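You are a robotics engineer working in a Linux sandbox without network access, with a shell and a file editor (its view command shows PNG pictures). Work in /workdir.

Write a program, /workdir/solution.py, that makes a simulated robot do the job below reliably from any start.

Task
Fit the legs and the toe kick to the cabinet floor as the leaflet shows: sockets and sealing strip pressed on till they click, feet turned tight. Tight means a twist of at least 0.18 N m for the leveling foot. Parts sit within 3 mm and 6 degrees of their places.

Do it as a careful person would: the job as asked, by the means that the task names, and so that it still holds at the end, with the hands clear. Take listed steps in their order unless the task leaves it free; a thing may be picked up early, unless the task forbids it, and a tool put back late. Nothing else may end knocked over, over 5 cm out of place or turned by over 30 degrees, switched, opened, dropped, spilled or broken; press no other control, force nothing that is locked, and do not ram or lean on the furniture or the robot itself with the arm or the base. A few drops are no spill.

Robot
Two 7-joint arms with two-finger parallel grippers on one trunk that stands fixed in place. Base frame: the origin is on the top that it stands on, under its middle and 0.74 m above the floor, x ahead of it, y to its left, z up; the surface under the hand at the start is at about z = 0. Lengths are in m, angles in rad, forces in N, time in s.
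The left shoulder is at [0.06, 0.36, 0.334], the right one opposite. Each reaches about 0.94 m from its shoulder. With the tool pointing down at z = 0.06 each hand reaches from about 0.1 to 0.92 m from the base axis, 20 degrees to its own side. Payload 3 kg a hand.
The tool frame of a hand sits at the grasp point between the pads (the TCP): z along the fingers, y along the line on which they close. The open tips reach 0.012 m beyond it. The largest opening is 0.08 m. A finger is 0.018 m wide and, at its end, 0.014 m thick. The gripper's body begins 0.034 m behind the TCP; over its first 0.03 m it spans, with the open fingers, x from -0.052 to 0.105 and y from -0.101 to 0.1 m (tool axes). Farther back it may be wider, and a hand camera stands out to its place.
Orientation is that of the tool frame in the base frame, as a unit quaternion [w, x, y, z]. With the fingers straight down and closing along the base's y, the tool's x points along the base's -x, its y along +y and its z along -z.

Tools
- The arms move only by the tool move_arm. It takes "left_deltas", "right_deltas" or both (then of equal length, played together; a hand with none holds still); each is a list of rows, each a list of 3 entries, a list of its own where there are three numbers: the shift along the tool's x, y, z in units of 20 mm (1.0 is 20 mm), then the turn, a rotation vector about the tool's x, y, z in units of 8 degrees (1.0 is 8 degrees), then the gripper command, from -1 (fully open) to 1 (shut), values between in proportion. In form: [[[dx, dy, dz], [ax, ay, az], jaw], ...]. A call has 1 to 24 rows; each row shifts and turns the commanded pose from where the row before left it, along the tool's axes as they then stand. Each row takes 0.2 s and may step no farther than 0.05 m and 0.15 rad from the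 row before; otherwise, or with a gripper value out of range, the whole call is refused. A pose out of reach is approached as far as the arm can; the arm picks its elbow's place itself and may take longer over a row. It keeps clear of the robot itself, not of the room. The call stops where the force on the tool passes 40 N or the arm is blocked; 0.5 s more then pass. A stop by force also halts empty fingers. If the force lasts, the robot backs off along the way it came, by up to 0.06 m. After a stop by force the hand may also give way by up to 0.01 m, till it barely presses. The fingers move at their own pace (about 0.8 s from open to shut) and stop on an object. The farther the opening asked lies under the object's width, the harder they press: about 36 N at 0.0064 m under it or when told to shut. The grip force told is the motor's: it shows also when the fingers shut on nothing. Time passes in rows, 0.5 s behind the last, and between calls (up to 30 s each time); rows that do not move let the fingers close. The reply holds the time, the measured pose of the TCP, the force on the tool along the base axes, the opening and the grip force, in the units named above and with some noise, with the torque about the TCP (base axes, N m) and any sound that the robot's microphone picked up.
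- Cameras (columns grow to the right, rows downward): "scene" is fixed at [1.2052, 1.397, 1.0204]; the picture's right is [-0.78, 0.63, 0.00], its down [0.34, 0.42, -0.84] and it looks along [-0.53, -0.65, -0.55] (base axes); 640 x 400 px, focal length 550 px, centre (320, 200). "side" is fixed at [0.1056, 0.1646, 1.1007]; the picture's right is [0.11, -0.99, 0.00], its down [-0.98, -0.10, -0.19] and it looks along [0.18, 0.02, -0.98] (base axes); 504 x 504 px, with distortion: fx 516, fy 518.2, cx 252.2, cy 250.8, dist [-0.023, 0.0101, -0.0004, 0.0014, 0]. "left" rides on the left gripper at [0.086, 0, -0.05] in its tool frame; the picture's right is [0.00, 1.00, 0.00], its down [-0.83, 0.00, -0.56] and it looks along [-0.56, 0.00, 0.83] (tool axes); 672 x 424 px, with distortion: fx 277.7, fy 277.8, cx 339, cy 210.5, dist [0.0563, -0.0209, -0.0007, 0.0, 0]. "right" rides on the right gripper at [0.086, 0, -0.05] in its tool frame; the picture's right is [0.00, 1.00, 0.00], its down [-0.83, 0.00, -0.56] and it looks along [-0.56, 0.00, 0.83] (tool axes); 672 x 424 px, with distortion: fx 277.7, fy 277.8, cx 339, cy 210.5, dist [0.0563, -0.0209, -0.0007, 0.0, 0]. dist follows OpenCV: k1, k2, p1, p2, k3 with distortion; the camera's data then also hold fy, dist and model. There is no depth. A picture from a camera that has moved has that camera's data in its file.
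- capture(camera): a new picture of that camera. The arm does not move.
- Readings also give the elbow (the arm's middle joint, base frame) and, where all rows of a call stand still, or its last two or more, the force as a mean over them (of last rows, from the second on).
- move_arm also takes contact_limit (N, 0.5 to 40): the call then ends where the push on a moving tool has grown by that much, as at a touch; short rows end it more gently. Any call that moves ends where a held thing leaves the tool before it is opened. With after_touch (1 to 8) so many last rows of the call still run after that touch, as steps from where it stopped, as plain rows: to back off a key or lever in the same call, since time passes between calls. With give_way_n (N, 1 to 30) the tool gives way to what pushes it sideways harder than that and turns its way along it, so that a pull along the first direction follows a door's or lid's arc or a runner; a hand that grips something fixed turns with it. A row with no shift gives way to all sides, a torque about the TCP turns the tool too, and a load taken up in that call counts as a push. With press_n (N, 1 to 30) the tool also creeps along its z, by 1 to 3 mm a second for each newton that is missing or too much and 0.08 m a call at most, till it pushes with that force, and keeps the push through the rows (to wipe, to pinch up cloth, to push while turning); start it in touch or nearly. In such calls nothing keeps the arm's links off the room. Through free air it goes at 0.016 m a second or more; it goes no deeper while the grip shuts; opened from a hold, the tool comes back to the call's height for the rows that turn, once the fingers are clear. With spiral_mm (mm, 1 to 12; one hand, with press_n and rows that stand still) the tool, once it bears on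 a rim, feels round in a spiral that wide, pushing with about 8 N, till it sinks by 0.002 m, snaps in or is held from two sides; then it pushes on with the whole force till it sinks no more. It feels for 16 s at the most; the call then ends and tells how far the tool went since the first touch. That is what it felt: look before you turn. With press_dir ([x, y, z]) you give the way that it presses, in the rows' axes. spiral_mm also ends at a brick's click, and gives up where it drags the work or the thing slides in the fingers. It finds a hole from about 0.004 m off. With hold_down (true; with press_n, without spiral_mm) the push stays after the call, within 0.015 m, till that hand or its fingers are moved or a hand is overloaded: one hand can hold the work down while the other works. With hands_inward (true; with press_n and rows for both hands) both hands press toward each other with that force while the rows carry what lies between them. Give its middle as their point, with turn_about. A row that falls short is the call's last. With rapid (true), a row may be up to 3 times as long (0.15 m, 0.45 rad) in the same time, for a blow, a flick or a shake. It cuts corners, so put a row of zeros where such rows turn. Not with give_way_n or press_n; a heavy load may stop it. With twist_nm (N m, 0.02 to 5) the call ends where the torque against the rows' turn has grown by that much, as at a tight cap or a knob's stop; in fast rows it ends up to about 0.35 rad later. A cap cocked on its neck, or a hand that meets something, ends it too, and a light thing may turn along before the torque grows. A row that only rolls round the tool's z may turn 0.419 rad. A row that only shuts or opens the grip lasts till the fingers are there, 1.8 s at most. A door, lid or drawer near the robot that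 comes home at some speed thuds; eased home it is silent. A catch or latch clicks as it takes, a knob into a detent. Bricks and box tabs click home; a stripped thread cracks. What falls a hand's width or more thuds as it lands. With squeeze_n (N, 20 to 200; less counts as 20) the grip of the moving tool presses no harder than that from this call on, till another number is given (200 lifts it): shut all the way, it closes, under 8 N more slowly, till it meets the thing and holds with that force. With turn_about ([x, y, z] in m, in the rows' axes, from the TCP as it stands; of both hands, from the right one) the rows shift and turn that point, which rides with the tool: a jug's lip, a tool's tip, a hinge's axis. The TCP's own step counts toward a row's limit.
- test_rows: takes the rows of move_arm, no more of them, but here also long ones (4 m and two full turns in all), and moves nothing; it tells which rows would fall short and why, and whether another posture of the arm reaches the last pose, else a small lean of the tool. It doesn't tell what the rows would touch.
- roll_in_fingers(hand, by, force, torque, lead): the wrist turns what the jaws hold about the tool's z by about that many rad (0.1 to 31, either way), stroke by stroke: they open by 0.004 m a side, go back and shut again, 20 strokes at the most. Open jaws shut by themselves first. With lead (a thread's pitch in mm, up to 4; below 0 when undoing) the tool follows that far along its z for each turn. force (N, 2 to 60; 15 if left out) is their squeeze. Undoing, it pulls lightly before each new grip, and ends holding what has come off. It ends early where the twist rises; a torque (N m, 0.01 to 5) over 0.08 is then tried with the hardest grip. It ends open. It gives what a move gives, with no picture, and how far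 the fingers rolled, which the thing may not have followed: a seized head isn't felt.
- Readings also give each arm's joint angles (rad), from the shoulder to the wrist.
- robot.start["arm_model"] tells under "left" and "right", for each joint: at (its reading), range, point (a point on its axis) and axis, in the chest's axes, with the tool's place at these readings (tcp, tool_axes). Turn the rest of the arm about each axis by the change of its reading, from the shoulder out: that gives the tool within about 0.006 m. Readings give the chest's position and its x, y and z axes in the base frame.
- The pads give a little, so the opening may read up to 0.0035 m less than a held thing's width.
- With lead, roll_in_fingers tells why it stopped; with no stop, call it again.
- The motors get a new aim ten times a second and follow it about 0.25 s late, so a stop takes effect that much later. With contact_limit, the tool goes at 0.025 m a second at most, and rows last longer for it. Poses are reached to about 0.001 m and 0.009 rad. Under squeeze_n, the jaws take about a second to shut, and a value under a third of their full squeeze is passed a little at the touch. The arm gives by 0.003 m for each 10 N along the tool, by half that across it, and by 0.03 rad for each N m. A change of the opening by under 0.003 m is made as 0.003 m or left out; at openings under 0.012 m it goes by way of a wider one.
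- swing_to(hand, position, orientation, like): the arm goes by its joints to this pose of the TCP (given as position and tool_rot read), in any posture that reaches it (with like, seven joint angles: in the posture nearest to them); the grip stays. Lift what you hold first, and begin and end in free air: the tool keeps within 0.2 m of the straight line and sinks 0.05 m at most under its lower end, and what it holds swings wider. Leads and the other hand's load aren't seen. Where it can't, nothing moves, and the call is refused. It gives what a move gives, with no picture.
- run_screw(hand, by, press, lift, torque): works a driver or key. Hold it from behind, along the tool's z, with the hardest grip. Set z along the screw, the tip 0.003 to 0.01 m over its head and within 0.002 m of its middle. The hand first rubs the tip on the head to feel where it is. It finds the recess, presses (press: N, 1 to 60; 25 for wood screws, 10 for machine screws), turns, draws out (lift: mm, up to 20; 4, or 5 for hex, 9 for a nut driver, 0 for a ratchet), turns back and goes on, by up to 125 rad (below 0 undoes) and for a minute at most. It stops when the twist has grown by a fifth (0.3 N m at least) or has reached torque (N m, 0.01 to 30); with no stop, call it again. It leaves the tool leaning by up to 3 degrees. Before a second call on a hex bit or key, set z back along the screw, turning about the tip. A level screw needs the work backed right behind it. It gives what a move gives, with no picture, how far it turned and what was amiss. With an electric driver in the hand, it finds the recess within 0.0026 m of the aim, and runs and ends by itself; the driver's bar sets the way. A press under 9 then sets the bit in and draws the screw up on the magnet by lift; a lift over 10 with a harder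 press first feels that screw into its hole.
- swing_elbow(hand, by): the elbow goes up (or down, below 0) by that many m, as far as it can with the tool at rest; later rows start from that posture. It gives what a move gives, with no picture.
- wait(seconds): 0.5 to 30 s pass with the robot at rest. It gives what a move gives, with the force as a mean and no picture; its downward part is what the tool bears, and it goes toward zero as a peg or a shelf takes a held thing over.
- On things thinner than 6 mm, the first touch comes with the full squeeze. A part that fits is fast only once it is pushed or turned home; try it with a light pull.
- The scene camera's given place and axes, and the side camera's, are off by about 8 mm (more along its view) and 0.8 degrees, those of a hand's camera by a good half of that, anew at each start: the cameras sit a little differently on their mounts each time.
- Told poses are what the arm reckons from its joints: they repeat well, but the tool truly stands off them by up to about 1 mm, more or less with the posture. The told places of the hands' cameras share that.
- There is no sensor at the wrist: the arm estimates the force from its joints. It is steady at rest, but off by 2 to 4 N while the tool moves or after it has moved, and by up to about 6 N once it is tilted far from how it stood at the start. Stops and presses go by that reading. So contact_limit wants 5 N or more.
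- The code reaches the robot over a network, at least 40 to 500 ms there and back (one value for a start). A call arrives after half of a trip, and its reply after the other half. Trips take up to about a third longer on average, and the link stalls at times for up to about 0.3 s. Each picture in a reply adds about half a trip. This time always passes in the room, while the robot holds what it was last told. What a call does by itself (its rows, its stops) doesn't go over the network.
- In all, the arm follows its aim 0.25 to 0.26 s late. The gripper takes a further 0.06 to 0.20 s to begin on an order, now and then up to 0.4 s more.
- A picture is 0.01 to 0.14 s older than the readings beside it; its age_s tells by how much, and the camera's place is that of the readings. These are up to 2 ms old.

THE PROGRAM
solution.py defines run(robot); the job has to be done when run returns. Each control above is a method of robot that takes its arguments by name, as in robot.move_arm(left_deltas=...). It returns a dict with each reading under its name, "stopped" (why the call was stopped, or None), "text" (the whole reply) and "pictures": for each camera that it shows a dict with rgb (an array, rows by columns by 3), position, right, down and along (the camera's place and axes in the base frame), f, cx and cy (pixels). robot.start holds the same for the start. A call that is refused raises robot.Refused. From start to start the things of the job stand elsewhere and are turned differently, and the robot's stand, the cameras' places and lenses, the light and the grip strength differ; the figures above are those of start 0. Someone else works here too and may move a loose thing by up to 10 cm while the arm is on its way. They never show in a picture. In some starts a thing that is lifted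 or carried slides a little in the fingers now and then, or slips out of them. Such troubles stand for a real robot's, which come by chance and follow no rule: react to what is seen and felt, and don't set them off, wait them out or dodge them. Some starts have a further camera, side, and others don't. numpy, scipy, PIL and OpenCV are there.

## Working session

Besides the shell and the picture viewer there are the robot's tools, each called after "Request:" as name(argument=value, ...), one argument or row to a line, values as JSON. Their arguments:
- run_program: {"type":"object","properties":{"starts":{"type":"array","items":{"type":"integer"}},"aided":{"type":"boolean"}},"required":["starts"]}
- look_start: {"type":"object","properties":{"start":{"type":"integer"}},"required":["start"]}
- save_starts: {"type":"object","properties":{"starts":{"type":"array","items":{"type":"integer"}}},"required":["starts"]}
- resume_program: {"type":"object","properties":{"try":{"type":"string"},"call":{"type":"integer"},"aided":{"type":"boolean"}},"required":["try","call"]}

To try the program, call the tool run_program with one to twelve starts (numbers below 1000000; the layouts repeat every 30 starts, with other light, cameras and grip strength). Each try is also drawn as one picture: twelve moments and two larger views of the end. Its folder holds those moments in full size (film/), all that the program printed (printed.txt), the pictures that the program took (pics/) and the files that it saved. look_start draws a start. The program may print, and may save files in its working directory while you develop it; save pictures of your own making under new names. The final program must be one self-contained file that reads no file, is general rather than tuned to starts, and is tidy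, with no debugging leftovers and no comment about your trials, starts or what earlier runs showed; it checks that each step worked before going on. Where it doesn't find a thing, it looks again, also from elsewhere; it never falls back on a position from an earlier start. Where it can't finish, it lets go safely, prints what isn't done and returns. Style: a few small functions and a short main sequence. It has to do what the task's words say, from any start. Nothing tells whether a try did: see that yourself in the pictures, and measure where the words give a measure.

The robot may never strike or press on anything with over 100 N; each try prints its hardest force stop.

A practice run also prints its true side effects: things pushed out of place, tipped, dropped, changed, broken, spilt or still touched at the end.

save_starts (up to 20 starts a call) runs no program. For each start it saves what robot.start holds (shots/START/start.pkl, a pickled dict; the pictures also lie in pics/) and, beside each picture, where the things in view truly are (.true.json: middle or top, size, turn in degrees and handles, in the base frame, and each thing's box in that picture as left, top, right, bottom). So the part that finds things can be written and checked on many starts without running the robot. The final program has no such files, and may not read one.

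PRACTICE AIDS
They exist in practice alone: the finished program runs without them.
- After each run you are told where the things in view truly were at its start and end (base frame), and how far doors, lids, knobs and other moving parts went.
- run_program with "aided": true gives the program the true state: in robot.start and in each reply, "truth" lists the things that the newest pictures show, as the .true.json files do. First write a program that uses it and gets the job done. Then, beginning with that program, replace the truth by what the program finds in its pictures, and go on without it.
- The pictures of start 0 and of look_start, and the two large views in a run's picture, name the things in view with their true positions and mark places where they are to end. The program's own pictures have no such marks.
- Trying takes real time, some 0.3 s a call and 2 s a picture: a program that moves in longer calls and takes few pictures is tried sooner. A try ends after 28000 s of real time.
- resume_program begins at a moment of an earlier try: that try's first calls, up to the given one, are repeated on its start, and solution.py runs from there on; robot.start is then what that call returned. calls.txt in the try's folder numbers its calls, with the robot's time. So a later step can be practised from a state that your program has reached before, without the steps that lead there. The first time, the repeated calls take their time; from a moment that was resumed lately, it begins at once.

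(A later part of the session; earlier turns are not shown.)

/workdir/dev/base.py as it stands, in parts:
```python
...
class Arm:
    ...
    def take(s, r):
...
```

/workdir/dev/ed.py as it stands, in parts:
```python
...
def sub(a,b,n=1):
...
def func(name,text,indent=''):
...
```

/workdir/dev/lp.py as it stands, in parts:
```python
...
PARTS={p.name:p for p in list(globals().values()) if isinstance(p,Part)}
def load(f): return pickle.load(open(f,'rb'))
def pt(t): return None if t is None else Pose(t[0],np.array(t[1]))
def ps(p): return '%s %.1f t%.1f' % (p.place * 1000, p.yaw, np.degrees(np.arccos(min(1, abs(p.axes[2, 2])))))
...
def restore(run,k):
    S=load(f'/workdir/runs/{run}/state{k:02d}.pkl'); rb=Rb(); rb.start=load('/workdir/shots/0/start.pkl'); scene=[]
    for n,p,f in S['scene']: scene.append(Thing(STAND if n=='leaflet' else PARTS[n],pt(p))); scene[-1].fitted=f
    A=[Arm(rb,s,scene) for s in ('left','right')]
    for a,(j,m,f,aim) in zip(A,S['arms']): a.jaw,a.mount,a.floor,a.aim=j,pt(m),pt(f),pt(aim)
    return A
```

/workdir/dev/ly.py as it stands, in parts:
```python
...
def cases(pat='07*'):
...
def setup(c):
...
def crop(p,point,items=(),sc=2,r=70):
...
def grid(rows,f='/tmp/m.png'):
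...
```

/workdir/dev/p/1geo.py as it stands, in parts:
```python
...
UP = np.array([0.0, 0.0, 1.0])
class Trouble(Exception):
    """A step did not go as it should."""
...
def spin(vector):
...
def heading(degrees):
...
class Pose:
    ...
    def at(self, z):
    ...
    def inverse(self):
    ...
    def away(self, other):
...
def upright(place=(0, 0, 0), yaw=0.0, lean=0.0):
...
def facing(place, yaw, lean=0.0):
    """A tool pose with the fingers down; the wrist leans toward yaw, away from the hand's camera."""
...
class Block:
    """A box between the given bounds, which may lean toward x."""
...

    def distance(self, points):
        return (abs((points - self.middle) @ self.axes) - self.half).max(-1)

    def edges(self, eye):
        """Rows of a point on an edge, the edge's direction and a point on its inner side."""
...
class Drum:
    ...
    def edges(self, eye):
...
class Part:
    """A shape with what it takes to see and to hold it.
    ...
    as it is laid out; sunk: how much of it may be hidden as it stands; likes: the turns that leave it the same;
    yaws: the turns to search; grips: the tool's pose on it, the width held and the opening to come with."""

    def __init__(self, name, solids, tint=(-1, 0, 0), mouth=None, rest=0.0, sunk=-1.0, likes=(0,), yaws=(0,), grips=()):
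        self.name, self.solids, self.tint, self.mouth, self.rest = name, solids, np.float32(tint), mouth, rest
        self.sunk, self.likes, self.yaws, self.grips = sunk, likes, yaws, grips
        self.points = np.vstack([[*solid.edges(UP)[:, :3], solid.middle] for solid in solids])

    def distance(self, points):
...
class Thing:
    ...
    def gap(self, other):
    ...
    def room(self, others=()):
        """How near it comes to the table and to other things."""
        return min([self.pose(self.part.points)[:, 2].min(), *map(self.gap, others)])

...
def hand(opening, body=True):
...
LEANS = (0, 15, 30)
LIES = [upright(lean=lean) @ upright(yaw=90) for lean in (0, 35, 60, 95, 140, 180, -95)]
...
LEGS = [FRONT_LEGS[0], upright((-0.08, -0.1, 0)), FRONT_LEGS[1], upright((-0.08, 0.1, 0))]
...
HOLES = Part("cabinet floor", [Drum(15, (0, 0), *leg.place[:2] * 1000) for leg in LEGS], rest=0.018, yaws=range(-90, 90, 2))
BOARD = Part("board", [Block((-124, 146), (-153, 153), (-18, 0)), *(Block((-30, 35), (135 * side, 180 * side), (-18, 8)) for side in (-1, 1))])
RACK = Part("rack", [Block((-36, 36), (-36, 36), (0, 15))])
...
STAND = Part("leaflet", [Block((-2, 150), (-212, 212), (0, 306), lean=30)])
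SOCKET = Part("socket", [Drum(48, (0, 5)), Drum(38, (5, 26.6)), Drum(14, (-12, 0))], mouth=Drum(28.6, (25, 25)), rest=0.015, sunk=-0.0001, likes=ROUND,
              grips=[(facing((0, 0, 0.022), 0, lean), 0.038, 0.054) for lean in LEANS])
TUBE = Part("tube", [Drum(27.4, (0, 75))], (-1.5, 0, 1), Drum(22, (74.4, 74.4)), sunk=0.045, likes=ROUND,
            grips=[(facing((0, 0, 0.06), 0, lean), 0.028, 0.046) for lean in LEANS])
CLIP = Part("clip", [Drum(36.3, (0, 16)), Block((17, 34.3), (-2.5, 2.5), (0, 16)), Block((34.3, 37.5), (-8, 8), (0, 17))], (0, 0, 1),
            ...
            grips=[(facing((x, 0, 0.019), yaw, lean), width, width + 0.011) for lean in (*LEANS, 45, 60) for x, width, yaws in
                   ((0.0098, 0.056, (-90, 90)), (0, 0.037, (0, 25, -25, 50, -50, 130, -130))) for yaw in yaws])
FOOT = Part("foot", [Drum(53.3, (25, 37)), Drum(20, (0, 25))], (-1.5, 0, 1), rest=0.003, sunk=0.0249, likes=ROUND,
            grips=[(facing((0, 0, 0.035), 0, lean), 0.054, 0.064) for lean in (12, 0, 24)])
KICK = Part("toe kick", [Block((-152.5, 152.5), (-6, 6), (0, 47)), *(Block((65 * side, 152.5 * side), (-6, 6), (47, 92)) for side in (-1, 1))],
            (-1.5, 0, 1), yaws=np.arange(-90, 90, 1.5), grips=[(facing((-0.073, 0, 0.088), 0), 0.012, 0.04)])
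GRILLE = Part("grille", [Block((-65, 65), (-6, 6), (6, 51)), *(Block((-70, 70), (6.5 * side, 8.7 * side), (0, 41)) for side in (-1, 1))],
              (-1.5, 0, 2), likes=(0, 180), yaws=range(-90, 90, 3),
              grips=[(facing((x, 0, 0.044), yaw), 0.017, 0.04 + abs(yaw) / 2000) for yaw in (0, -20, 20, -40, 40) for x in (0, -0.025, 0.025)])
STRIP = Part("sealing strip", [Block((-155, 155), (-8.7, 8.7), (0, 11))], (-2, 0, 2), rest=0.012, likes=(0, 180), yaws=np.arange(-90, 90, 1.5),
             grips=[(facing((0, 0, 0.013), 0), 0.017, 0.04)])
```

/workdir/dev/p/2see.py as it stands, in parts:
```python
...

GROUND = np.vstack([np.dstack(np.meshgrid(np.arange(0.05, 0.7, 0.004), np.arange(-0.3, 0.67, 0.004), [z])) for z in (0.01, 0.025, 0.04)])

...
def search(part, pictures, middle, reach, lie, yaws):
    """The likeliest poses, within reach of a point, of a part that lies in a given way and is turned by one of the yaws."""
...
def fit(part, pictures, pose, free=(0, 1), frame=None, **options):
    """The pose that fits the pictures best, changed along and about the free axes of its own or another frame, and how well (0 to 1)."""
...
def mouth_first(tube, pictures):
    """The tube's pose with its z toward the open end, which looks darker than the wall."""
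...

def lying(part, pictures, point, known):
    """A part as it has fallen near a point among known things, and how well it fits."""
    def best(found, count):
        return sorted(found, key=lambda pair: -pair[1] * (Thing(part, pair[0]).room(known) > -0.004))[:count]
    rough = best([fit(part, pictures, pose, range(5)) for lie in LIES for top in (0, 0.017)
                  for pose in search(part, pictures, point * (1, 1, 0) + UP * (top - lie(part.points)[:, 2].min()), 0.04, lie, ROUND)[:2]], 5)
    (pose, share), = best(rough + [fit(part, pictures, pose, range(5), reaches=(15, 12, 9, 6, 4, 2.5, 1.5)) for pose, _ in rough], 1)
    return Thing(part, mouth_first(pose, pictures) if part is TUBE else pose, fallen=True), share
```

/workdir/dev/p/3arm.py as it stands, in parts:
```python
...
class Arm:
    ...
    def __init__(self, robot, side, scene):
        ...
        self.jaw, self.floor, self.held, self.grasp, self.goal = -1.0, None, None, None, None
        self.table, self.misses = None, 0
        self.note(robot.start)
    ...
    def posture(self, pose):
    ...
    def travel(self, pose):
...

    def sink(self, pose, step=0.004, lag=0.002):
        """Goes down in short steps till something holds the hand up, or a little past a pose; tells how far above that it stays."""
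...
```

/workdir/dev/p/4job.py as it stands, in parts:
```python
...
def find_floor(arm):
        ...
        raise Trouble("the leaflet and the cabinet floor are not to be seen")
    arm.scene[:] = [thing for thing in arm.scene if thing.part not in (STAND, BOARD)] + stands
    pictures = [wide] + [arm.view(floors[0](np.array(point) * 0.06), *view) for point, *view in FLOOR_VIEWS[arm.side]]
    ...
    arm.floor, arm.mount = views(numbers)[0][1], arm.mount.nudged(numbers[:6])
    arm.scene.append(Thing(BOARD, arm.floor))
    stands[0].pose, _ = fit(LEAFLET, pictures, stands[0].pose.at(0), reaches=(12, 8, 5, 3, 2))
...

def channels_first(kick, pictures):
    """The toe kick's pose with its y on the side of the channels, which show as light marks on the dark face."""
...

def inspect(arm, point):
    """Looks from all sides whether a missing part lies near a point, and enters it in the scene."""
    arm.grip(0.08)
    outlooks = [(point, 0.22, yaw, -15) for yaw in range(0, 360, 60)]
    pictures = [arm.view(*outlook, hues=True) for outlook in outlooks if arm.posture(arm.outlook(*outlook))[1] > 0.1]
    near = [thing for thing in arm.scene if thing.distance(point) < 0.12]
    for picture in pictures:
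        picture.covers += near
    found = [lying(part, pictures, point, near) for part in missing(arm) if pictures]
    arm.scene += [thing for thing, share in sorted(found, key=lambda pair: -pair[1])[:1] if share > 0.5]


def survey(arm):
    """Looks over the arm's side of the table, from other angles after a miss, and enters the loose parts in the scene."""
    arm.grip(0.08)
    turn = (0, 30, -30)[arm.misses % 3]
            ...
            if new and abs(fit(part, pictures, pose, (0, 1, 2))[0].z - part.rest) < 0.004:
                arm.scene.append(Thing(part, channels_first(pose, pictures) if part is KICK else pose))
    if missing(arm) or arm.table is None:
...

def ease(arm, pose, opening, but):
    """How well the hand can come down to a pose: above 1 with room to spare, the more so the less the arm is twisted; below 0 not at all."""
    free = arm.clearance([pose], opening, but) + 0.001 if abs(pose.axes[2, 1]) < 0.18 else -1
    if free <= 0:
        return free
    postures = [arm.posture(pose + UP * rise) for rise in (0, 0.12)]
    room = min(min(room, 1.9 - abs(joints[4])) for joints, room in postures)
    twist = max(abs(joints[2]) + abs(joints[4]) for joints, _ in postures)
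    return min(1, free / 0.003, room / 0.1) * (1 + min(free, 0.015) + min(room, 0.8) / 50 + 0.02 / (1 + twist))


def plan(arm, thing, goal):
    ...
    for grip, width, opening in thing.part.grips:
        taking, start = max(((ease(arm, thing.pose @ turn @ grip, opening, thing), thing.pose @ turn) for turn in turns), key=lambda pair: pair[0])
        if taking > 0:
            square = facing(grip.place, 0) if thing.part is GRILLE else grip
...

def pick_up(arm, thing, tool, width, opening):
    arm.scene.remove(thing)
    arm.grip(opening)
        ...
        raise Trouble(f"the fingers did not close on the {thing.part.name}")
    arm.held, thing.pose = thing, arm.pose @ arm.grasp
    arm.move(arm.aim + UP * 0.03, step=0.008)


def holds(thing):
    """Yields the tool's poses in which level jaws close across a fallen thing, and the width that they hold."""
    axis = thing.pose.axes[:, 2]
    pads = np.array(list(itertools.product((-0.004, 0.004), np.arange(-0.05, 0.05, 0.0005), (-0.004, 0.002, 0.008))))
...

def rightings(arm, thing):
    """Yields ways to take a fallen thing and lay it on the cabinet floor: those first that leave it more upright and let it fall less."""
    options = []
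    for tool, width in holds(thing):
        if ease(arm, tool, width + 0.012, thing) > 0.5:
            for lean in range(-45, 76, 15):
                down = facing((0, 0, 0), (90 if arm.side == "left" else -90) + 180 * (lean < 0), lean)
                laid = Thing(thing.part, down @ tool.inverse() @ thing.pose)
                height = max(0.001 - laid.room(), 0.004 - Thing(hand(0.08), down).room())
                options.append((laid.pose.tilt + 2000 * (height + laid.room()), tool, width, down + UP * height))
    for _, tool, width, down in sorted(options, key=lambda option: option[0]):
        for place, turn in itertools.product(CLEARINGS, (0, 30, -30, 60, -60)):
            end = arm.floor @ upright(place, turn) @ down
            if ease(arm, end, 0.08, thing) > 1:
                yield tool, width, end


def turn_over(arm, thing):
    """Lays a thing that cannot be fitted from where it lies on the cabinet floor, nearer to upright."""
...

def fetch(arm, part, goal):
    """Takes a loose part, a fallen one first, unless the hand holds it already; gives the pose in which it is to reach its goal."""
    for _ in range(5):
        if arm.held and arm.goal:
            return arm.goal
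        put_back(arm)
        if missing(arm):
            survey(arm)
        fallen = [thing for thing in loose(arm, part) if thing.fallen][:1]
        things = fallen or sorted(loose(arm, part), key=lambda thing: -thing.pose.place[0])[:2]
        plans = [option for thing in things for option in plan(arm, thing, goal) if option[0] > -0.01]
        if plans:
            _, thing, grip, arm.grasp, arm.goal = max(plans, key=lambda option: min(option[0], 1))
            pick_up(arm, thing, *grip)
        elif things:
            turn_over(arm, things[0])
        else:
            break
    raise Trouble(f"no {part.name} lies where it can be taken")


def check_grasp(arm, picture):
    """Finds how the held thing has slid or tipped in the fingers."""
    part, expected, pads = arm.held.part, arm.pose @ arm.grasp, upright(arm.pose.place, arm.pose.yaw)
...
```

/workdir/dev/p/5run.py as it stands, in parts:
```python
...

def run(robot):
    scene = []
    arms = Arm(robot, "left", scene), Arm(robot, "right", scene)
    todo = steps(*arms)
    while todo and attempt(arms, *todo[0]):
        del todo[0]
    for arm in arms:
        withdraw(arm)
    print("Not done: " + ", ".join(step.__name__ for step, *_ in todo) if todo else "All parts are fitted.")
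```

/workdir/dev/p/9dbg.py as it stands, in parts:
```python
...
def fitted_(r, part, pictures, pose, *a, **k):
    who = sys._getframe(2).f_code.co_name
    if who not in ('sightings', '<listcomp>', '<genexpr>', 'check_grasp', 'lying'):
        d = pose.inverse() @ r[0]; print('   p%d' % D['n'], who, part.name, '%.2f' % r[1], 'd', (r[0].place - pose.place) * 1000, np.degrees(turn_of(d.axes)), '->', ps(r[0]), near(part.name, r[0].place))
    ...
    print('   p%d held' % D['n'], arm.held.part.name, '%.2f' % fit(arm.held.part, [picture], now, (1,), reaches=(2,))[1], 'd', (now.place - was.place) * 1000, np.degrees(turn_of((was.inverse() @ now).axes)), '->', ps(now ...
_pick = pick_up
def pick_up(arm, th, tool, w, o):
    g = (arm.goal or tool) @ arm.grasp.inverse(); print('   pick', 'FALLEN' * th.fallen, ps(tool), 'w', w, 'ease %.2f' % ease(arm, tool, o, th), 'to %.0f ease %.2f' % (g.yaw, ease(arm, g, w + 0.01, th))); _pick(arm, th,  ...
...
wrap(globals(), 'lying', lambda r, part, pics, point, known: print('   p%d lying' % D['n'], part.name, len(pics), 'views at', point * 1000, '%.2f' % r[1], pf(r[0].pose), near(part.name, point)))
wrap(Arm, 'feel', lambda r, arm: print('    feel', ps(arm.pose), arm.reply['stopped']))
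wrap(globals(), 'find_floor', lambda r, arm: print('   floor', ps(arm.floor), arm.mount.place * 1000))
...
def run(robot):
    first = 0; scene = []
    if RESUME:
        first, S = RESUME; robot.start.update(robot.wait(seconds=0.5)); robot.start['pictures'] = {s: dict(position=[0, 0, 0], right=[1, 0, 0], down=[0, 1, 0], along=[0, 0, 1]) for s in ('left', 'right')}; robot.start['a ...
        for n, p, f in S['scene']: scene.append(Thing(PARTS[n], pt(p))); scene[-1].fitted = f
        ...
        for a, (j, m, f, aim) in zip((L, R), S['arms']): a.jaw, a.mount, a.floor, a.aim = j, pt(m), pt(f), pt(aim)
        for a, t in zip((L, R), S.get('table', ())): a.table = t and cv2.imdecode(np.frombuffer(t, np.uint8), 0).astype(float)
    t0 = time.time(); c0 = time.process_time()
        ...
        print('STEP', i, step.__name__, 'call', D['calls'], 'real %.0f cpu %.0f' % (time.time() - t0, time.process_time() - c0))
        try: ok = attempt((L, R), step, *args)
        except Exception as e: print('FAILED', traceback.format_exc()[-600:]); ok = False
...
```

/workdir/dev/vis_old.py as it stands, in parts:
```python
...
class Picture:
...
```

```bash
cd /workdir/runs; for r in 065_start12 065_start38 068_start41 070_start10 071_start13 071_start17 071_start35 066_start10; do echo == $r; grep -a -E "^   pick|left the tool.*\[|lying" $r/log.txt | grep -a -B1 -A1 "left the tool" | sed -e 's/stopped (left hand): the held thing left the tool; the commanded pose is now the measured one/SLIP/' | sed -E 's/\[[-0-9., ]*,[-0-9., ]*,[-0-9., ]*,[-0-9., ]*,[-0-9., ]*\]//g' | cut -c1-170; done
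cd ../dev; python3 - <<'E'
exec(open('ly.py').read())
C=[c for c in cases('071_start5')]+[c for c in cases('071_start10')]+[c for c in cases('071_start17')]+[c for c in cases('071_start35')]
rows=[]
for c in C:
    if c['there']:
        P,near=setup(c); rows.append([crop(p,c['c'],(),2,60) for p in P[:6]])
print(len(rows)); grid(rows)
E
```

```text
== 065_start12
== 065_start38
== 068_start41
   pick  [455.3 459.9  37. ] 142.5 t0.0 w 0.038 ease 1.02 to 37 ease 1.02
    #61 swing_to ['SLIP'] [452.3 230.9 100. ]  [0.4516, 0.2304, 0.1004] 
   p35 lying socket 6 views at [246. -80.  21.] 0.34 [ 286.7 -117.3   40.7] axis [-0.1 10.  -0.1] tilt 90 TRUE [0.435, 0.238, 0.038] y-46.0 t33 z[0.005, 0.07]
== 070_start10
   pick FALLEN [503.3 392.3  18.4] -135.8 t15.0 w 0.027000000000000024 ease 0.70 to 83 ease 1.01
    #146 swing_to ['SLIP'] [342.7 195.1 130. ]  [0.3431, 0.1941, 0.1298] 
   p55 lying tube 4 views at [366. 204.  25.] 0.00 None TRUE [0.369, 0.204, 0.056] y-109.0 t0 z[0.018, 0.093]
== 071_start13
   pick  [325.6 539.8  60. ] 150.0 t0.0 w 0.028 ease 1.03 to -97 ease 1.04
    #242 swing_to ['SLIP'] [415.7 366.7 133. ]  [0.395, 0.4347, 0.1282] 
   p56 lying tube 4 views at [462. 440.  25.] 0.66 [412.7 444.1  29.5] axis [10.  -0.3 -0. ] tilt 90 TRUE [0.45, 0.444, 0.029] y-92.0 t90 z[0.012, 0.046]
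   pick FALLEN [473.7 442.3  33.4] 178.3 t15.0 w 0.027000000000000024 ease 1.03 to 88 ease -1.00
    #277 swing_to ['SLIP'] [343.2 194.4 160. ]  [0.3429, 0.1968, 0.1591] 
   p68 lying tube 4 views at [338. 192.  25.] 0.82 [341.9 194.1  18. ] axis [-0.  0. 10.] tilt 0 TRUE [0.342, 0.195, 0.056] y163.0 t0 z[0.018, 0.093]
== 071_start17
   pick  [390.9 540.   60. ] 52.5 t0.0 w 0.028 ease 1.04 to 127 ease 1.04
    #196 swing_to ['SLIP'] [242.3 122.2 140. ]  [0.3997, 0.5116, 0.1218] 
   p48 lying tube 3 views at [358. 596.  25.] 0.75 [392.2 597.9  14.8] axis [-10.   -0.9  -0.1] tilt 90 TRUE [0.354, 0.595, 0.014] y96.0 t90 z[-0.005, 0.033]
== 071_start35
   pick  [533.9 635.4  44. ] -2.8 t0.0 w 0.017 ease 1.05 to -90 ease 1.04
    #707 swing_to ['SLIP'] [431.5 194.9 188. ]  [0.5546, 0.495, 0.1877] 
   p73 lying grille 6 views at [490. 596.  25.] 0.83 [499.8 568.9  25.2] axis [ 3.2  8.4 -4.3] tilt 115 TRUE [0.509, 0.591, 0.015] y-21.0 t114 z[-0.003, 0.033]
== 066_start10
5
```

View /tmp/m.png

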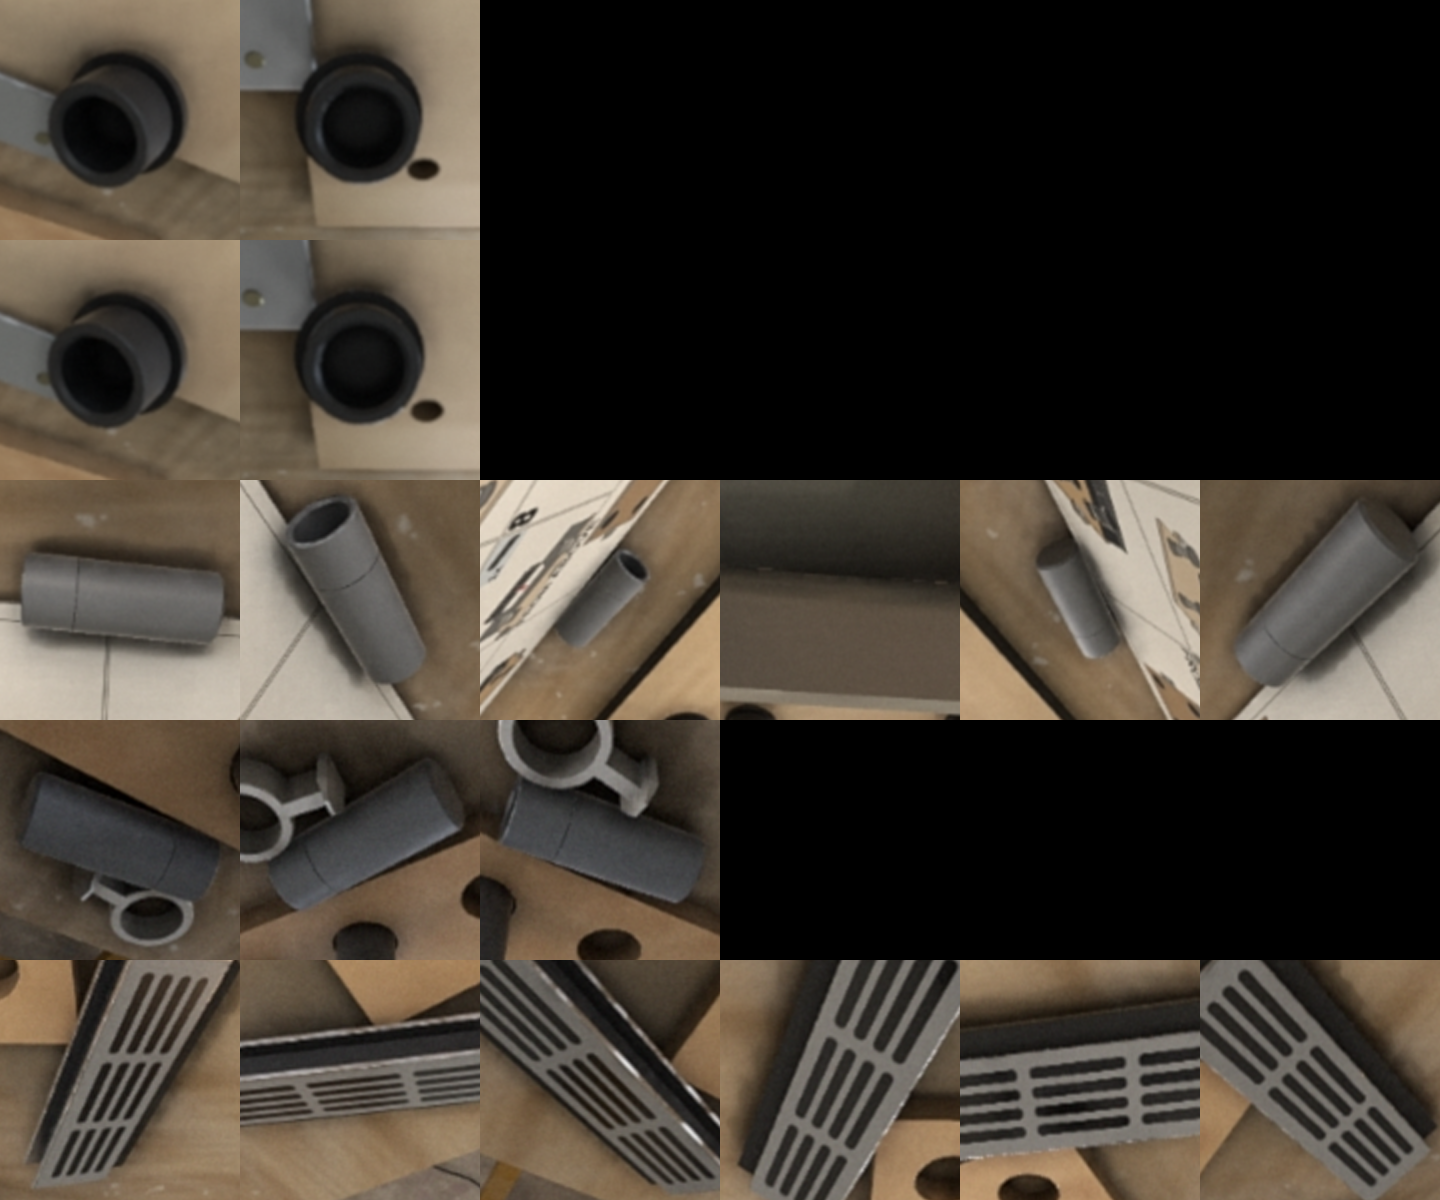

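```bash
cd /workdir/dev; cp -r p p_071; cat ed.py; cat held.py | head -20; cat > /tmp/v.py <<'E'
exec(open('/workdir/dev/lp.py').read())
L,R=restore('071_start5/',5); L.opening=0.08
for pt_ in [(0.313,0.323),(0.25,0.3),(0.2,0.45),(0.17,0.6),(0.35,0.6),(0.55,0.21),(0.3,0.0),(0.62,0.55),(0.14,0.3)]:
    p=np.array([*pt_,0.025]); out=[]
    for d,lean in ((0.22,-15),(0.22,0),(0.22,10),(0.26,-15),(0.26,60),(0.22,55)):
        out.append(''.join('x' if L.posture(L.outlook(p,d,yaw,lean))[1]>0.1 else '.' for yaw in range(0,360,60)))
    print(pt_,*out)
E
python3 /tmp/v.py
```

```text
import glob
def sub(a,b,n=1):
    hit=0
    for f in glob.glob('/workdir/dev/p/*.py'):
        s=open(f).read(); c=s.count(a)
        if c: open(f,'w').write(s.replace(a,b)); hit+=c
    if hit!=n and n: print('!! %d matches:'%hit,a[:80])
def func(name,text,indent=''):
    import re
    for f in glob.glob('/workdir/dev/p/[1-8]*.py'):
        s=open(f).read(); m=re.search(r'^%sdef %s\(.*?(?=^\n+%s(?:\S)|^\n+\S|\Z)'%(indent,name,indent),s,re.S|re.M)
        if m: open(f,'w').write(s[:m.start()]+text.strip('\n')+'\n'+s[m.end():]); return
    print('!! no',name)
exec(open('/workdir/dev/lp.py').read())
import re,os
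def helds(part,pat='06[3-9]*',first=True):
    for f in sorted(glob.glob(f'/workdir/runs/{pat}/log.txt')):
        run=f.split('/')[-2]; L=open(f).read().split('\n')
        for i,l in enumerate(L):
            if f'pick_up {part}' in l and 'grip' in L[i+1] and part in L[i+2] and '<genexpr>' in L[i+2]:
                n=int(re.search(r'p(\d+)',L[i+2]).group(1)); yield run+'/',n
def pic2(run,n): return pic(run.rstrip('/')+'/../'+run.rstrip('/'),n) if False else pic_(run,n)
def pic_(run,n):
    h=load(f'/workdir/runs/{run}p{n:03d}.pkl'); h['rgb']=cv2.imdecode(np.frombuffer(h['rgb'],np.uint8),1); T=Pose(h['tp'],h['tR'])
    held=h['held'] and Thing(PARTS[h['held']],T@pt(h['grasp']))
    p=Picture(h,T,pt(h['mount']),[Thing(hand(h['o'],False),T)]+([held] if held else []),held and held.part,False); p.truth=h['truth']; p.raw=h['rgb']; p.h=h; return p
(0.313, 0.323) ..xx.. ...... ...... ..xxx. xx..xx xx..xx
(0.25, 0.3) ...... ...... ...... ...x.. xx..xx xx..xx
(0.2, 0.45) ...... ...... ...... ...... xxx..x xxx..x
(0.17, 0.6) ...xxx ...... ...... ...xxx xxxx.. xxxx..
(0.35, 0.6) ..x.xx xxxxxx xxxx.x ..x.xx xxx..x xxx..x
(0.55, 0.21) xxxxxx xxxxxx xxxxxx xxxxxx .xx.x. .xx.x.
(0.3, 0.0) xxxxxx x.xxxx xxxxxx x.xxx. xx.xx. xx.xxx
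(0.62, 0.55) xxx.xx xxxxxx xxxxxx xxx.xx ..x.x. ..x.x.
(0.14, 0.3) ...... ...... ...... ...... xx..xx x...xx
```

```bash
cd /workdir/dev; cat > /tmp/e1.py <<'E'
exec(open('/workdir/dev/ed.py').read())
sub('''yaws: the turns to search; grips: the tool's pose on it, the width held and the opening to come with."""

    def __init__(self, name, solids, tint=(-1, 0, 0), mouth=None, rest=0.0, sunk=-1.0, likes=(0,), yaws=(0,), grips=()):
        self.name, self.solids, self.tint, self.mouth, self.rest = name, solids, np.float32(tint), mouth, rest
        self.sunk, self.likes, self.yaws, self.grips = sunk, likes, yaws, grips
        self.points = np.vstack([[*solid.edges(UP)[:, :3], solid.middle] for solid in solids])
''','''yaws: the turns to search; grips: the tool's pose on it, the width held and the opening to come with;
    spots: where to take it when it has fallen."""

    def __init__(self, name, solids, tint=(-1, 0, 0), mouth=None, rest=0.0, sunk=-1.0, likes=(0,), yaws=(0,), grips=(), spots=()):
        self.name, self.solids, self.tint, self.mouth, self.rest = name, solids, np.float32(tint), mouth, rest
        self.sunk, self.likes, self.yaws, self.grips, self.spots = sunk, likes, yaws, grips, np.array(spots) / 1000
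        self.points = np.vstack([[*solid.edges(UP)[:, :3], solid.middle] for solid in solids])
        self.middle = (self.points.min(0) + self.points.max(0)) / 2
''')
sub('''0.038, 0.054) for lean in LEANS])''','''0.038, 0.054) for lean in LEANS], spots=[(0, 0, z) for z in (16, 22, 2.5)])''')
sub('''0.028, 0.046) for lean in LEANS])''','''0.028, 0.046) for lean in LEANS], spots=[(0, 0, z) for z in (37, 60, 15)])''')
sub('''130, -130))) for yaw in yaws])''','''130, -130))) for yaw in yaws], spots=[(0, 0, 8), (10, 0, 8), (36, 0, 8), (10, 0, 19)])''')
sub('''for lean in (12, 0, 24)])''','''for lean in (12, 0, 24)], spots=[(0, 0, z) for z in (31, 12, 35)])''')
sub('''0.012, 0.04)])
GRILLE''','''0.012, 0.04)], spots=[(x, 0, 23) for x in (10, 40)])
GRILLE''')
sub('''for x in (0, -0.025, 0.025)])''','''for x in (0, -0.025, 0.025)],
              spots=[(x, 0, 25) for x in (-52, 52, -30, 30)])''')
sub('''grips=[(facing((0, 0, 0.013), 0), 0.017, 0.04)])''','''grips=[(facing((0, 0, 0.013), 0), 0.017, 0.04)], spots=[(x, 0, 5) for x in (-70, 70, -110, 110)])
FLAT = KICK, GRILLE, STRIP''')
sub('''BOARD = Part("board", [Block((-124, 146), (-153, 153), (-18, 0)), *(Block((-30, 35), (135 * side, 180 * side), (-18, 8)) for side in (-1, 1))])''',
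'''BOARD = Part("board", [Block((-124, 146), (-153, 153), (-18, 0))])
CLAMPS = Part("clamps", [Block((-30, 35), (135 * side, 180 * side), (-18, 8)) for side in (-1, 1)])''')
sub("not in (STAND, BOARD)]","not in (STAND, BOARD, CLAMPS)]")
sub("    arm.scene.append(Thing(BOARD, arm.floor))","    arm.scene += [Thing(BOARD, arm.floor), Thing(CLAMPS, arm.floor)]")
sub('''    def distance(self, points):
        return self.part.distance(self.pose.inverse()(points))
''','''    def heights(self):
        return self.pose(self.part.points)[:, 2]

    def distance(self, points):
        return self.part.distance(self.pose.inverse()(points))
''')
sub("min([self.pose(self.part.points)[:, 2].min(), *map","min([self.heights().min(), *map")
func('lying','''
def lying(part, pictures, point, known):
    """A part as it has fallen near a point among known things, and how well it fits."""
    def best(found, count):
        return sorted(found, key=lambda pair: -pair[1] * (Thing(part, pair[0]).room(known) > -0.004))[:count]
    size = np.linalg.norm(part.points - part.middle, axis=1).max()
    lies, yaws = [lie @ Pose(-part.middle) for lie in LIES], np.arange(0, 360, min(7.5, 0.3 / size))
    rough = best([fit(part, pictures, pose, range(5)) for lie in lies for top in (0, 0.017)
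                  for pose in search(part, pictures, point * (1, 1, 0) + UP * (top - Thing(part, lie).room()), size + 0.01, lie, yaws)[:2]], 5)
    (pose, share), = best(rough + [fit(part, pictures, pose, range(5), reaches=(15, 12, 9, 6, 4, 2.5, 1.5)) for pose, _ in rough], 1)
    return Thing(part, right_way(part, pose, pictures), fallen=True), share
''')
# which way round
s=open('/workdir/dev/p/4job.py').read()
i=s.index('def channels_first'); j=s.index('def inspect'); cf=s[i:j]
open('/workdir/dev/p/4job.py','w').write(s[:i]+s[j:])
sub('def lying(part', cf+'''def right_way(part, pose, pictures):
    """Settles what the outline leaves open about a part's pose."""
    return mouth_first(pose, pictures) if part is TUBE else channels_first(pose, pictures) if part is KICK else pose


def lying(part''')
sub("channels_first(pose, pictures) if part is KICK else pose))","right_way(part, pose, pictures) if part is KICK else pose))")
sub("right_way(part, pose, pictures) if part is KICK else pose))","channels_first(pose, pictures) if part is KICK else pose))")
func('inspect','''
def inspect(arm, point):
    """Looks from all sides whether a missing part lies near a point, and enters it in the scene."""
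    arm.grip(0.08)
    pictures = []
    for yaw in range(0, 360, 60):
        outlooks = [(point, 0.22, yaw, -15), (point, 0.22, yaw + 180, 55)]
        with contextlib.suppress(Trouble):
            pictures += [arm.view(*outlook, hues=True) for outlook in [one for one in outlooks if arm.posture(arm.outlook(*one))[1] > 0.1][:1]]
    near = [thing for thing in arm.scene if thing.distance(point) < 0.12]
    for picture in pictures:
        picture.covers += near
    found = [lying(part, pictures, point, near) for part in missing(arm) if pictures]
    arm.scene += [thing for thing, share in sorted(found, key=lambda pair: -pair[1])[:1] if share > 0.5]
''')
sub("np.arange(0.05, 0.7, 0.004)","np.arange(0.05, 0.66, 0.004)")
func('ease','''
def ease(arm, pose, opening, but):
    """How well the hand can come down to a pose: above 1 with room to spare, the more so the less the arm is twisted; below 0 not at all."""
    free = arm.clearance([pose], opening, but) + 0.001
    if free <= 0:
        return free
    postures = [arm.posture(pose + UP * rise) for rise in (0, 0.12)]
    room = min(min(room, 1.9 - abs(joints[4])) for joints, room in postures)
    twist = max(abs(joints[2]) + abs(joints[4]) for joints, _ in postures)
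    return min(1, free / 0.003, room / 0.1) * (1 + min(free, 0.015) + min(room, 0.8) / 50 + 0.02 / (1 + twist))
''')
sub('''        taking, start = max(((ease(arm, thing.pose @ turn @ grip, opening, thing), thing.pose @ turn) for turn in turns), key=lambda pair: pair[0])
''','''        starts = [thing.pose @ turn for turn in turns if abs((thing.pose @ turn @ grip).axes[2, 1]) < 0.18]
        taking, start = max(((ease(arm, start @ grip, opening, thing), start) for start in starts), key=lambda pair: pair[0], default=(0, None))
''')
sub('''def pick_up(arm, thing, tool, width, opening):
    arm.scene.remove(thing)''','''def take(arm, thing, tool, width, opening):
    """Has a close look at a thing and shuts the fingers on it."""
    arm.scene.remove(thing)''')
sub('''    arm.held, thing.pose = thing, arm.pose @ arm.grasp
    arm.move(arm.aim + UP * 0.03, step=0.008)
''','''    arm.held, thing.pose = thing, arm.pose @ arm.grasp


def pick_up(arm, thing, *grip):
    take(arm, thing, *grip)
    arm.move(arm.aim + UP * 0.03, step=0.008)
''')
func('holds','''
def holds(arm, thing):
    """Yields the ways in which the jaws can close across a fallen thing: the tool's pose, the width held and the opening to come with."""
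    flat = thing.part in FLAT
    axis, faces = thing.pose.axes[:, 0 if flat else 2], np.r_[thing.pose.axes.T, -thing.pose.axes.T]
    pads = np.array(list(itertools.product((-0.004, 0.004), np.arange(-0.05, 0.05, 0.0005), np.arange(-0.004, 0.009, 0.002))))
    for spot, turn, lean in itertools.product(thing.part.spots, range(0, 360, 180 if flat else 30), (0, -15, 15, -25, 30, -35, 45, 60)):
        tool = facing(thing.pose(spot), math.degrees(math.atan2(axis[1], axis[0])) + turn, lean)
        if flat:
            tool = Pose(tool.place, spin(np.cross(tool.axes[:, 1], faces[(faces @ tool.axes[:, 1]).argmax()])) @ tool.axes)
        for tool in (tool @ Pose((0, 0, -back)) for back in (0.004, 0.008)[:1 + flat]):
            held = pads[thing.distance(tool(pads)) < 0, 1]
            if abs(tool.axes[:, 1] @ axis) < 0.15 and len(held) and 0.01 < np.ptp(held) < 0.065:
                tool, width = tool @ Pose((0, (held.min() + held.max()) / 2, 0)), round(np.ptp(held), 3)
                opening = width + (0.02 if flat else 0.012)
                if Thing(hand(width + 0.003), tool).gap(thing) > 0 and ease(arm, tool, opening, thing) > 0.5:
                    yield tool, width, opening
''')
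func('rightings','''
def rightings(arm, thing):
    """Yields ways to take a fallen thing and lay it on the cabinet floor: those first that leave it more upright and let it fall less."""
    options = []
    for grip, lean in itertools.product(holds(arm, thing), range(-45, 76, 15)):
        down = facing((0, 0, 0), (90 if arm.side == "left" else -90) + 180 * (lean < 0), lean)
        laid = Thing(thing.part, down @ grip[0].inverse() @ thing.pose)
        height = max(0.001 - laid.room(), 0.004 - Thing(hand(0.08), down).room())
        options.append((laid.pose.tilt + 2000 * (height + laid.room()), grip, down + UP * height))
    for _, grip, down in sorted(options, key=lambda option: option[0]):
        for place, turn in itertools.product(CLEARINGS, (0, 30, -30, 60, -60)):
            end = arm.floor @ upright(place, turn) @ down
            if ease(arm, end, 0.08, thing) > 1:
                yield grip, end
''')
func('turn_over','''
def turn_over(arm, thing, grip, end):
    """Lays a thing that cannot be fitted from where it lies on the cabinet floor, nearer to upright."""
    arm.grasp, arm.goal = grip[0].inverse() @ thing.pose, None
    pick_up(arm, thing, *grip)
    arm.travel(end + UP * 0.04)
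    arm.move(end, step=0.008)
    arm.grip(0.08)
    arm.held = None
    arm.move(end + UP * 0.08, step=0.01)
    inspect(arm, end.at(0.03).place)


def meetings(left, right, thing, goal):
    """Yields ways for the left hand to take a flat part as it lies and to hold it upright where the right hand can take it."""
    for grip in holds(left, thing):
        for leg, height, yaw in itertools.product(LEGS[:2], (0.22, 0.3), (0, 180, 30, 210, -30, 150)):
            shown = Thing(thing.part, left.floor @ leg @ upright(UP * height, yaw))
            giver = Thing(hand(0.08), shown.pose @ thing.pose.inverse() @ grip[0])
            if giver.pose.axes[1, 2] < 0 and giver.room(left.scene) > 0.03 and left.posture(giver.pose)[1] > 0.25:
                for merit, _, (tool, *widths), grasp, end in itertools.islice(plan(right, shown, goal), 3):
                    if merit > -0.01 and Thing(hand(widths[1]), tool).gap(giver) > 0.008:
                        yield grip, giver, shown, (tool, *widths), grasp, end


def hand_over(left, right, thing, grip, giver, shown, second_grip, grasp, goal):
    right.park()
    left.grasp, left.goal, right.grasp, right.goal = grip[0].inverse() @ thing.pose, None, grasp, goal
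    pick_up(left, thing, *grip)
    left.travel(giver.pose)
    right.scene += [giver, shown]
    try:
        take(right, shown, *second_grip)
    finally:
        right.scene.remove(giver)
    shown.pose, left.held = shown.pose.at(0.118), None
    left.grip(0.08)
    left.move(left.aim @ Pose((0, 0, -0.1)), step=0.01)
    left.park()


def drag(arm, thing):
    """Draws a thing that the fingers cannot get round into the open, with the fingertips on its top."""
    others = [other for other in arm.scene if other is not thing and other.heights().max() > thing.heights().min() + 0.005]

    def merit(way):
        gaps = [min(map(Thing(thing.part, thing.pose + way * share).gap, others)) for share in (0.25, 0.5, 0.75, 1)]
        return min(gaps[-1], 0.025) + 5 * min(0, *gaps) - 0.1 * (thing.pose + way).away(arm.floor)
    way = max((heading(angle) * far for angle in range(0, 360, 15) for far in (0.03, 0.05)), key=merit)
    middle, axis = thing.pose(thing.part.middle), thing.pose.axes[:, 0 if thing.part in FLAT else 2]
    for turn, lean in itertools.product((0, 180, 90, 270), (0, 20, 40)):
        tools = (facing(middle + UP * rise, math.degrees(math.atan2(axis[1], axis[0])) + turn, lean) for rise in itertools.count(0.01, 0.001))
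        tool = next(tool for tool in tools if Thing(hand(0.012), tool).gap(thing) > 0)
        if min(ease(arm, pose, 0.012, thing) for pose in (tool, tool + way)) > 0.3:
            arm.grip(0.012)
            arm.travel(tool + UP * 0.03)
            arm.move(tool + UP * 0.002, step=0.008, contact_limit=10)
            arm.sink(tool, step=0.002, lag=0.001)
            arm.scene.remove(thing)
            arm.move(arm.aim + way, step=0.0025, press_n=8, press_dir=(-UP @ tool.axes).tolist())
            arm.aim = arm.pose
            arm.move(arm.aim + UP * 0.05, step=0.01)
            return inspect(arm, middle + way)
    raise Trouble(f"the {thing.part.name} lies where it cannot be taken")


def rescue(arm, thing, goal):
    """Gets a fallen thing one step nearer to being fitted."""
    left, right = sorted((arm, arm.other), key=lambda one: one.side)
    if thing.part in FLAT:
        for way in meetings(left, right, thing, goal):
            return hand_over(left, right, thing, *way)
    else:
        for way in rightings(arm, thing):
            return turn_over(arm, thing, *way)
    drag(arm, thing)
''')
func('fetch','''
def fetch(arm, part, goal):
    """Takes a loose part, a fallen one first, unless the hand holds it already; gives the pose in which it is to reach its goal."""
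    for _ in range(7):
        if arm.held and arm.goal:
            return arm.goal
        if arm.other.held:
            raise Trouble(f"the {part.name} is in the other hand")
        put_back(arm)
        if missing(arm):
            survey(arm)
        fallen = [thing for thing in loose(arm, part) if thing.fallen][:1]
        things = fallen or sorted(loose(arm, part), key=lambda thing: -thing.pose.place[0])[:2]
        plans = [option for thing in things for option in plan(arm, thing, goal) if option[0] > -0.01]
        if plans:
            _, thing, grip, arm.grasp, arm.goal = max(plans, key=lambda option: min(option[0], 1))
            pick_up(arm, thing, *grip)
        elif things:
            rescue(arm, things[0], goal)
        else:
            break
    raise Trouble(f"no {part.name} lies where it can be taken")
''')
sub("        self.table, self.misses = None, 0","        self.other, self.table, self.misses = None, None, 0")
func('attempt','''
def attempt(step, owner, *details):
    """Does a step with the other arm out of the way; after trouble, frees the hands and tries again, at times with a new grip."""
    for count in range(1, 9):
        arm = owner.other if owner.other.held and owner.other.goal else owner
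        try:
            put_back(arm.other)
            arm.other.park()
            step(arm, *details)
            return True
        except (Trouble, arm.robot.Refused) as trouble:
            print(f"{step.__name__}: {trouble}")
        for one in (arm, arm.other):
            one.back_off()
        if count == 5:
            withdraw(arm)
    return False
''')
sub('''    def sink(self, pose''','''    def back_off(self):
        """Rises a little after trouble, and notes if the fingers have lost their load."""
        if self.aim.away(PARKED[self.side]) > 0.01:
            with contextlib.suppress(Trouble):
                self.move(self.aim + UP * 0.05, step=0.01)
        if self.opening < 0.005:
            self.held = None

    def sink(self, pose''')
func('run','''
def run(robot):
    scene = []
    left, right = Arm(robot, "left", scene), Arm(robot, "right", scene)
    left.other, right.other = right, left
    todo = steps(left, right)
    while todo and attempt(*todo[0]):
        del todo[0]
    withdraw(left)
    withdraw(right)
    print("Not done: " + ", ".join(step.__name__ for step, *_ in todo) if todo else "All parts are fitted.")
''')
# debug harness
sub("attempt((L, R), step, *args)","attempt(step, *args)")
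sub("    if RESUME:\n        for a, (j, m, f, aim)","    L.other, R.other = R, L\n    if RESUME:\n        if not any(t.part is CLAMPS for t in scene): scene += [Thing(CLAMPS, t.pose) for t in scene if t.part is BOARD]\n        for a, (j, m, f, aim)")
sub("cv2.imdecode(np.frombuffer(t, np.uint8), 0).astype(float)","cv2.imdecode(np.frombuffer(t, np.uint8), 0).astype(float)[:, :GROUND.shape[1]]")
sub("_pick = pick_up\ndef pick_up(arm","_pick = take\ndef take(arm")
sub("wrap(Arm, 'feel'","""for n in ('drag', 'hand_over', 'turn_over'):
    def g(*a, f=globals()[n], n=n): print('  ', n, 'cpu %.0f' % time.process_time()); return f(*a)
    globals()[n] = g
wrap(Arm, 'feel'""")
sub("('sightings', '<listcomp>',","('survey', 'sightings', '<listcomp>',")
sub("scene.append(Thing(STAND if n=='leaflet' else PARTS[n],pt(p))); scene[-1].fitted=f","x",0)
E
python3 /tmp/e1.py
python3 - <<'E'
s=open('/workdir/dev/lp.py').read()
s=s.replace("    A=[Arm(rb,s,scene) for s in ('left','right')]\n","    if not any(t.part is CLAMPS for t in scene): scene += [Thing(CLAMPS, t.pose) for t in scene if t.part is BOARD]\n    A=[Arm(rb,s,scene) for s in ('left','right')]; A[0].other,A[1].other=A[1],A[0]\n")
open('/workdir/dev/lp.py','w').write(s)
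E
cat > /tmp/h.py <<'E'
exec(open('/workdir/dev/lp.py').read())
L,R=restore('071_start35/',28); L.opening=R.opening=0.08
L.scene[:]=[t for t in L.scene if t.part is not GRILLE]
kick=fitted(L,KICK,L.floor)
def lay(part,xy,yaw,roll,top=0):
    p=upright((*xy,0),yaw)@Pose((0,0,0),spin([math.radians(roll),0,0]))@Pose(-part.middle); return Thing(part,p+UP*(top-Thing(part,p).room()),fallen=True)
g=Thing(GRILLE,Pose((0.4998,0.5689,0.0252),upright(yaw=-21.3).axes@spin([math.radians(-115),0,0])),fallen=True)
for name,th,goal in [('real',g,kick.pose+UP*0.041)]+[(f'{p.name} {xy} {yaw} {roll}',lay(p,xy,yaw,roll,top),goal) for p,xy,top,goal in ((GRILLE,(0.58,0.55),0,kick.pose+UP*0.041),(KICK,(0.38,-0.06),0.015,kick.pose),(STRIP,(0.38,-0.06),0.015,kick.pose+UP*0.084)) for yaw,roll in ((0,90),(0,-90),(20,180) if p is STRIP else (70,90))]:
    keep=L.scene[:]
    if th.part is KICK: L.scene.remove(kick)
    t=time.time(); H=list(holds(L,th)); t1=time.time(); m=next(meetings(L,R,th,goal),None); t2=time.time()
    print(name,len(H),'%.0f %.0f s'%(t1-t,t2-t1), m and (ps(m[0][0]),m[0][1:],'| giver',ps(m[1].pose),L.posture(m[1].pose),'taker',ps(m[3][0]),round(Thing(hand(0.04),m[3][0]).gap(m[1]),3)),flush=True)
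    L.scene[:]=keep
E
timeout 550 python3 /tmp/h.py
```

```text
real 0 1 1 s None
grille (0.58, 0.55) 0 90 19 2 18 s None
grille (0.58, 0.55) 0 -90 19 2 26 s None
grille (0.58, 0.55) 70 90 20 2 28 s None
toe kick (0.38, -0.06) 0 90 20 2 0 s ('[390.  -37.5  33. ] -0.0 t0.0', (np.float64(0.047), np.float64(0.067)), '| giver', '[432.53 107.56 261.5 ] 0.1 t90.0', (array([ 0.36,  0.03, -0.23,  2.65,  1.7 ,  1.52, -1.11]), np.float64(0.38505591877102097)), 'taker', '[349.54  95.46 326.  ] 0.1 t0.0', np.float64(0.03))
toe kick (0.38, -0.06) 0 -90 20 1 1 s ('[386.89 -82.5   32.59] -0.0 t15.0', (np.float64(0.047), np.float64(0.067)), '| giver', '[410.77 102.13 341.5 ] -149.9 t90.0', (array([ 1.68, -1.33, -1.25,  2.74,  1.86,  0.09,  1.67]), np.float64(0.3008630114861126)), 'taker', '[485.72 132.13 406.  ] -149.9 t0.0', np.float64(0.012))
toe kick (0.38, -0.06) 70 90 15 1 0 s ('[362.28 -42.91  33.  ] 70.0 t0.0', (np.float64(0.047), np.float64(0.067)), '| giver', '[432.53 107.56 261.5 ] 6.3 t90.0', (array([ 0.36,  0.03, -0.23,  2.65,  1.7 ,  1.52, -1.11]), np.float64(0.38505591875883294)), 'taker', '[349.54  95.46 326.  ] 0.1 t0.0', np.float64(0.03))
sealing strip (0.38, -0.06) 0 90 40 4 11 s ('[270.   -60.25  27.7 ] -0.0 t0.0', (np.float64(0.011), np.float64(0.031)), '| giver', '[329.21 153.89 243.75] -29.9 t90.0', (array([ 0.35,  0.1 , -0.32,  2.62,  1.13,  1.79, -1.2 ]), np.float64(0.41308631508323623)), 'taker', '[422.54  95.55 251.  ] 150.1 t0.0', np.float64(0.037))
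sealing strip (0.38, -0.06) 0 -90 40 4 13 s ('[270.  -60.   35.7] -0.0 t0.0', (np.float64(0.011), np.float64(0.031)), '| giver', '[511.72 161.06 323.5 ] -149.9 t90.0', (array([ 1.61, -1.05, -1.37,  2.59,  1.99,  0.34,  1.6 ]), np.float64(0.4438313661149449)), 'taker', '[422.54  95.55 331.  ] 30.1 t0.0', np.float64(0.038))
sealing strip (0.38, -0.06) 20 180 30 2 1 s ('[311.3  -85.    32.59] 20.0 t15.0', (np.float64(0.017), np.float64(0.037000000000000005)), '| giver', '[199.19 131.82 311.41] 150.1 t15.0', (array([ 1.78,  0.74, -0.2 ,  2.71, -1.14,  2.73,  0.95]), np.float64(0.3265947594435872)), 'taker', '[262.54  95.34 331.  ] 150.1 t0.0', np.float64(0.041))
```

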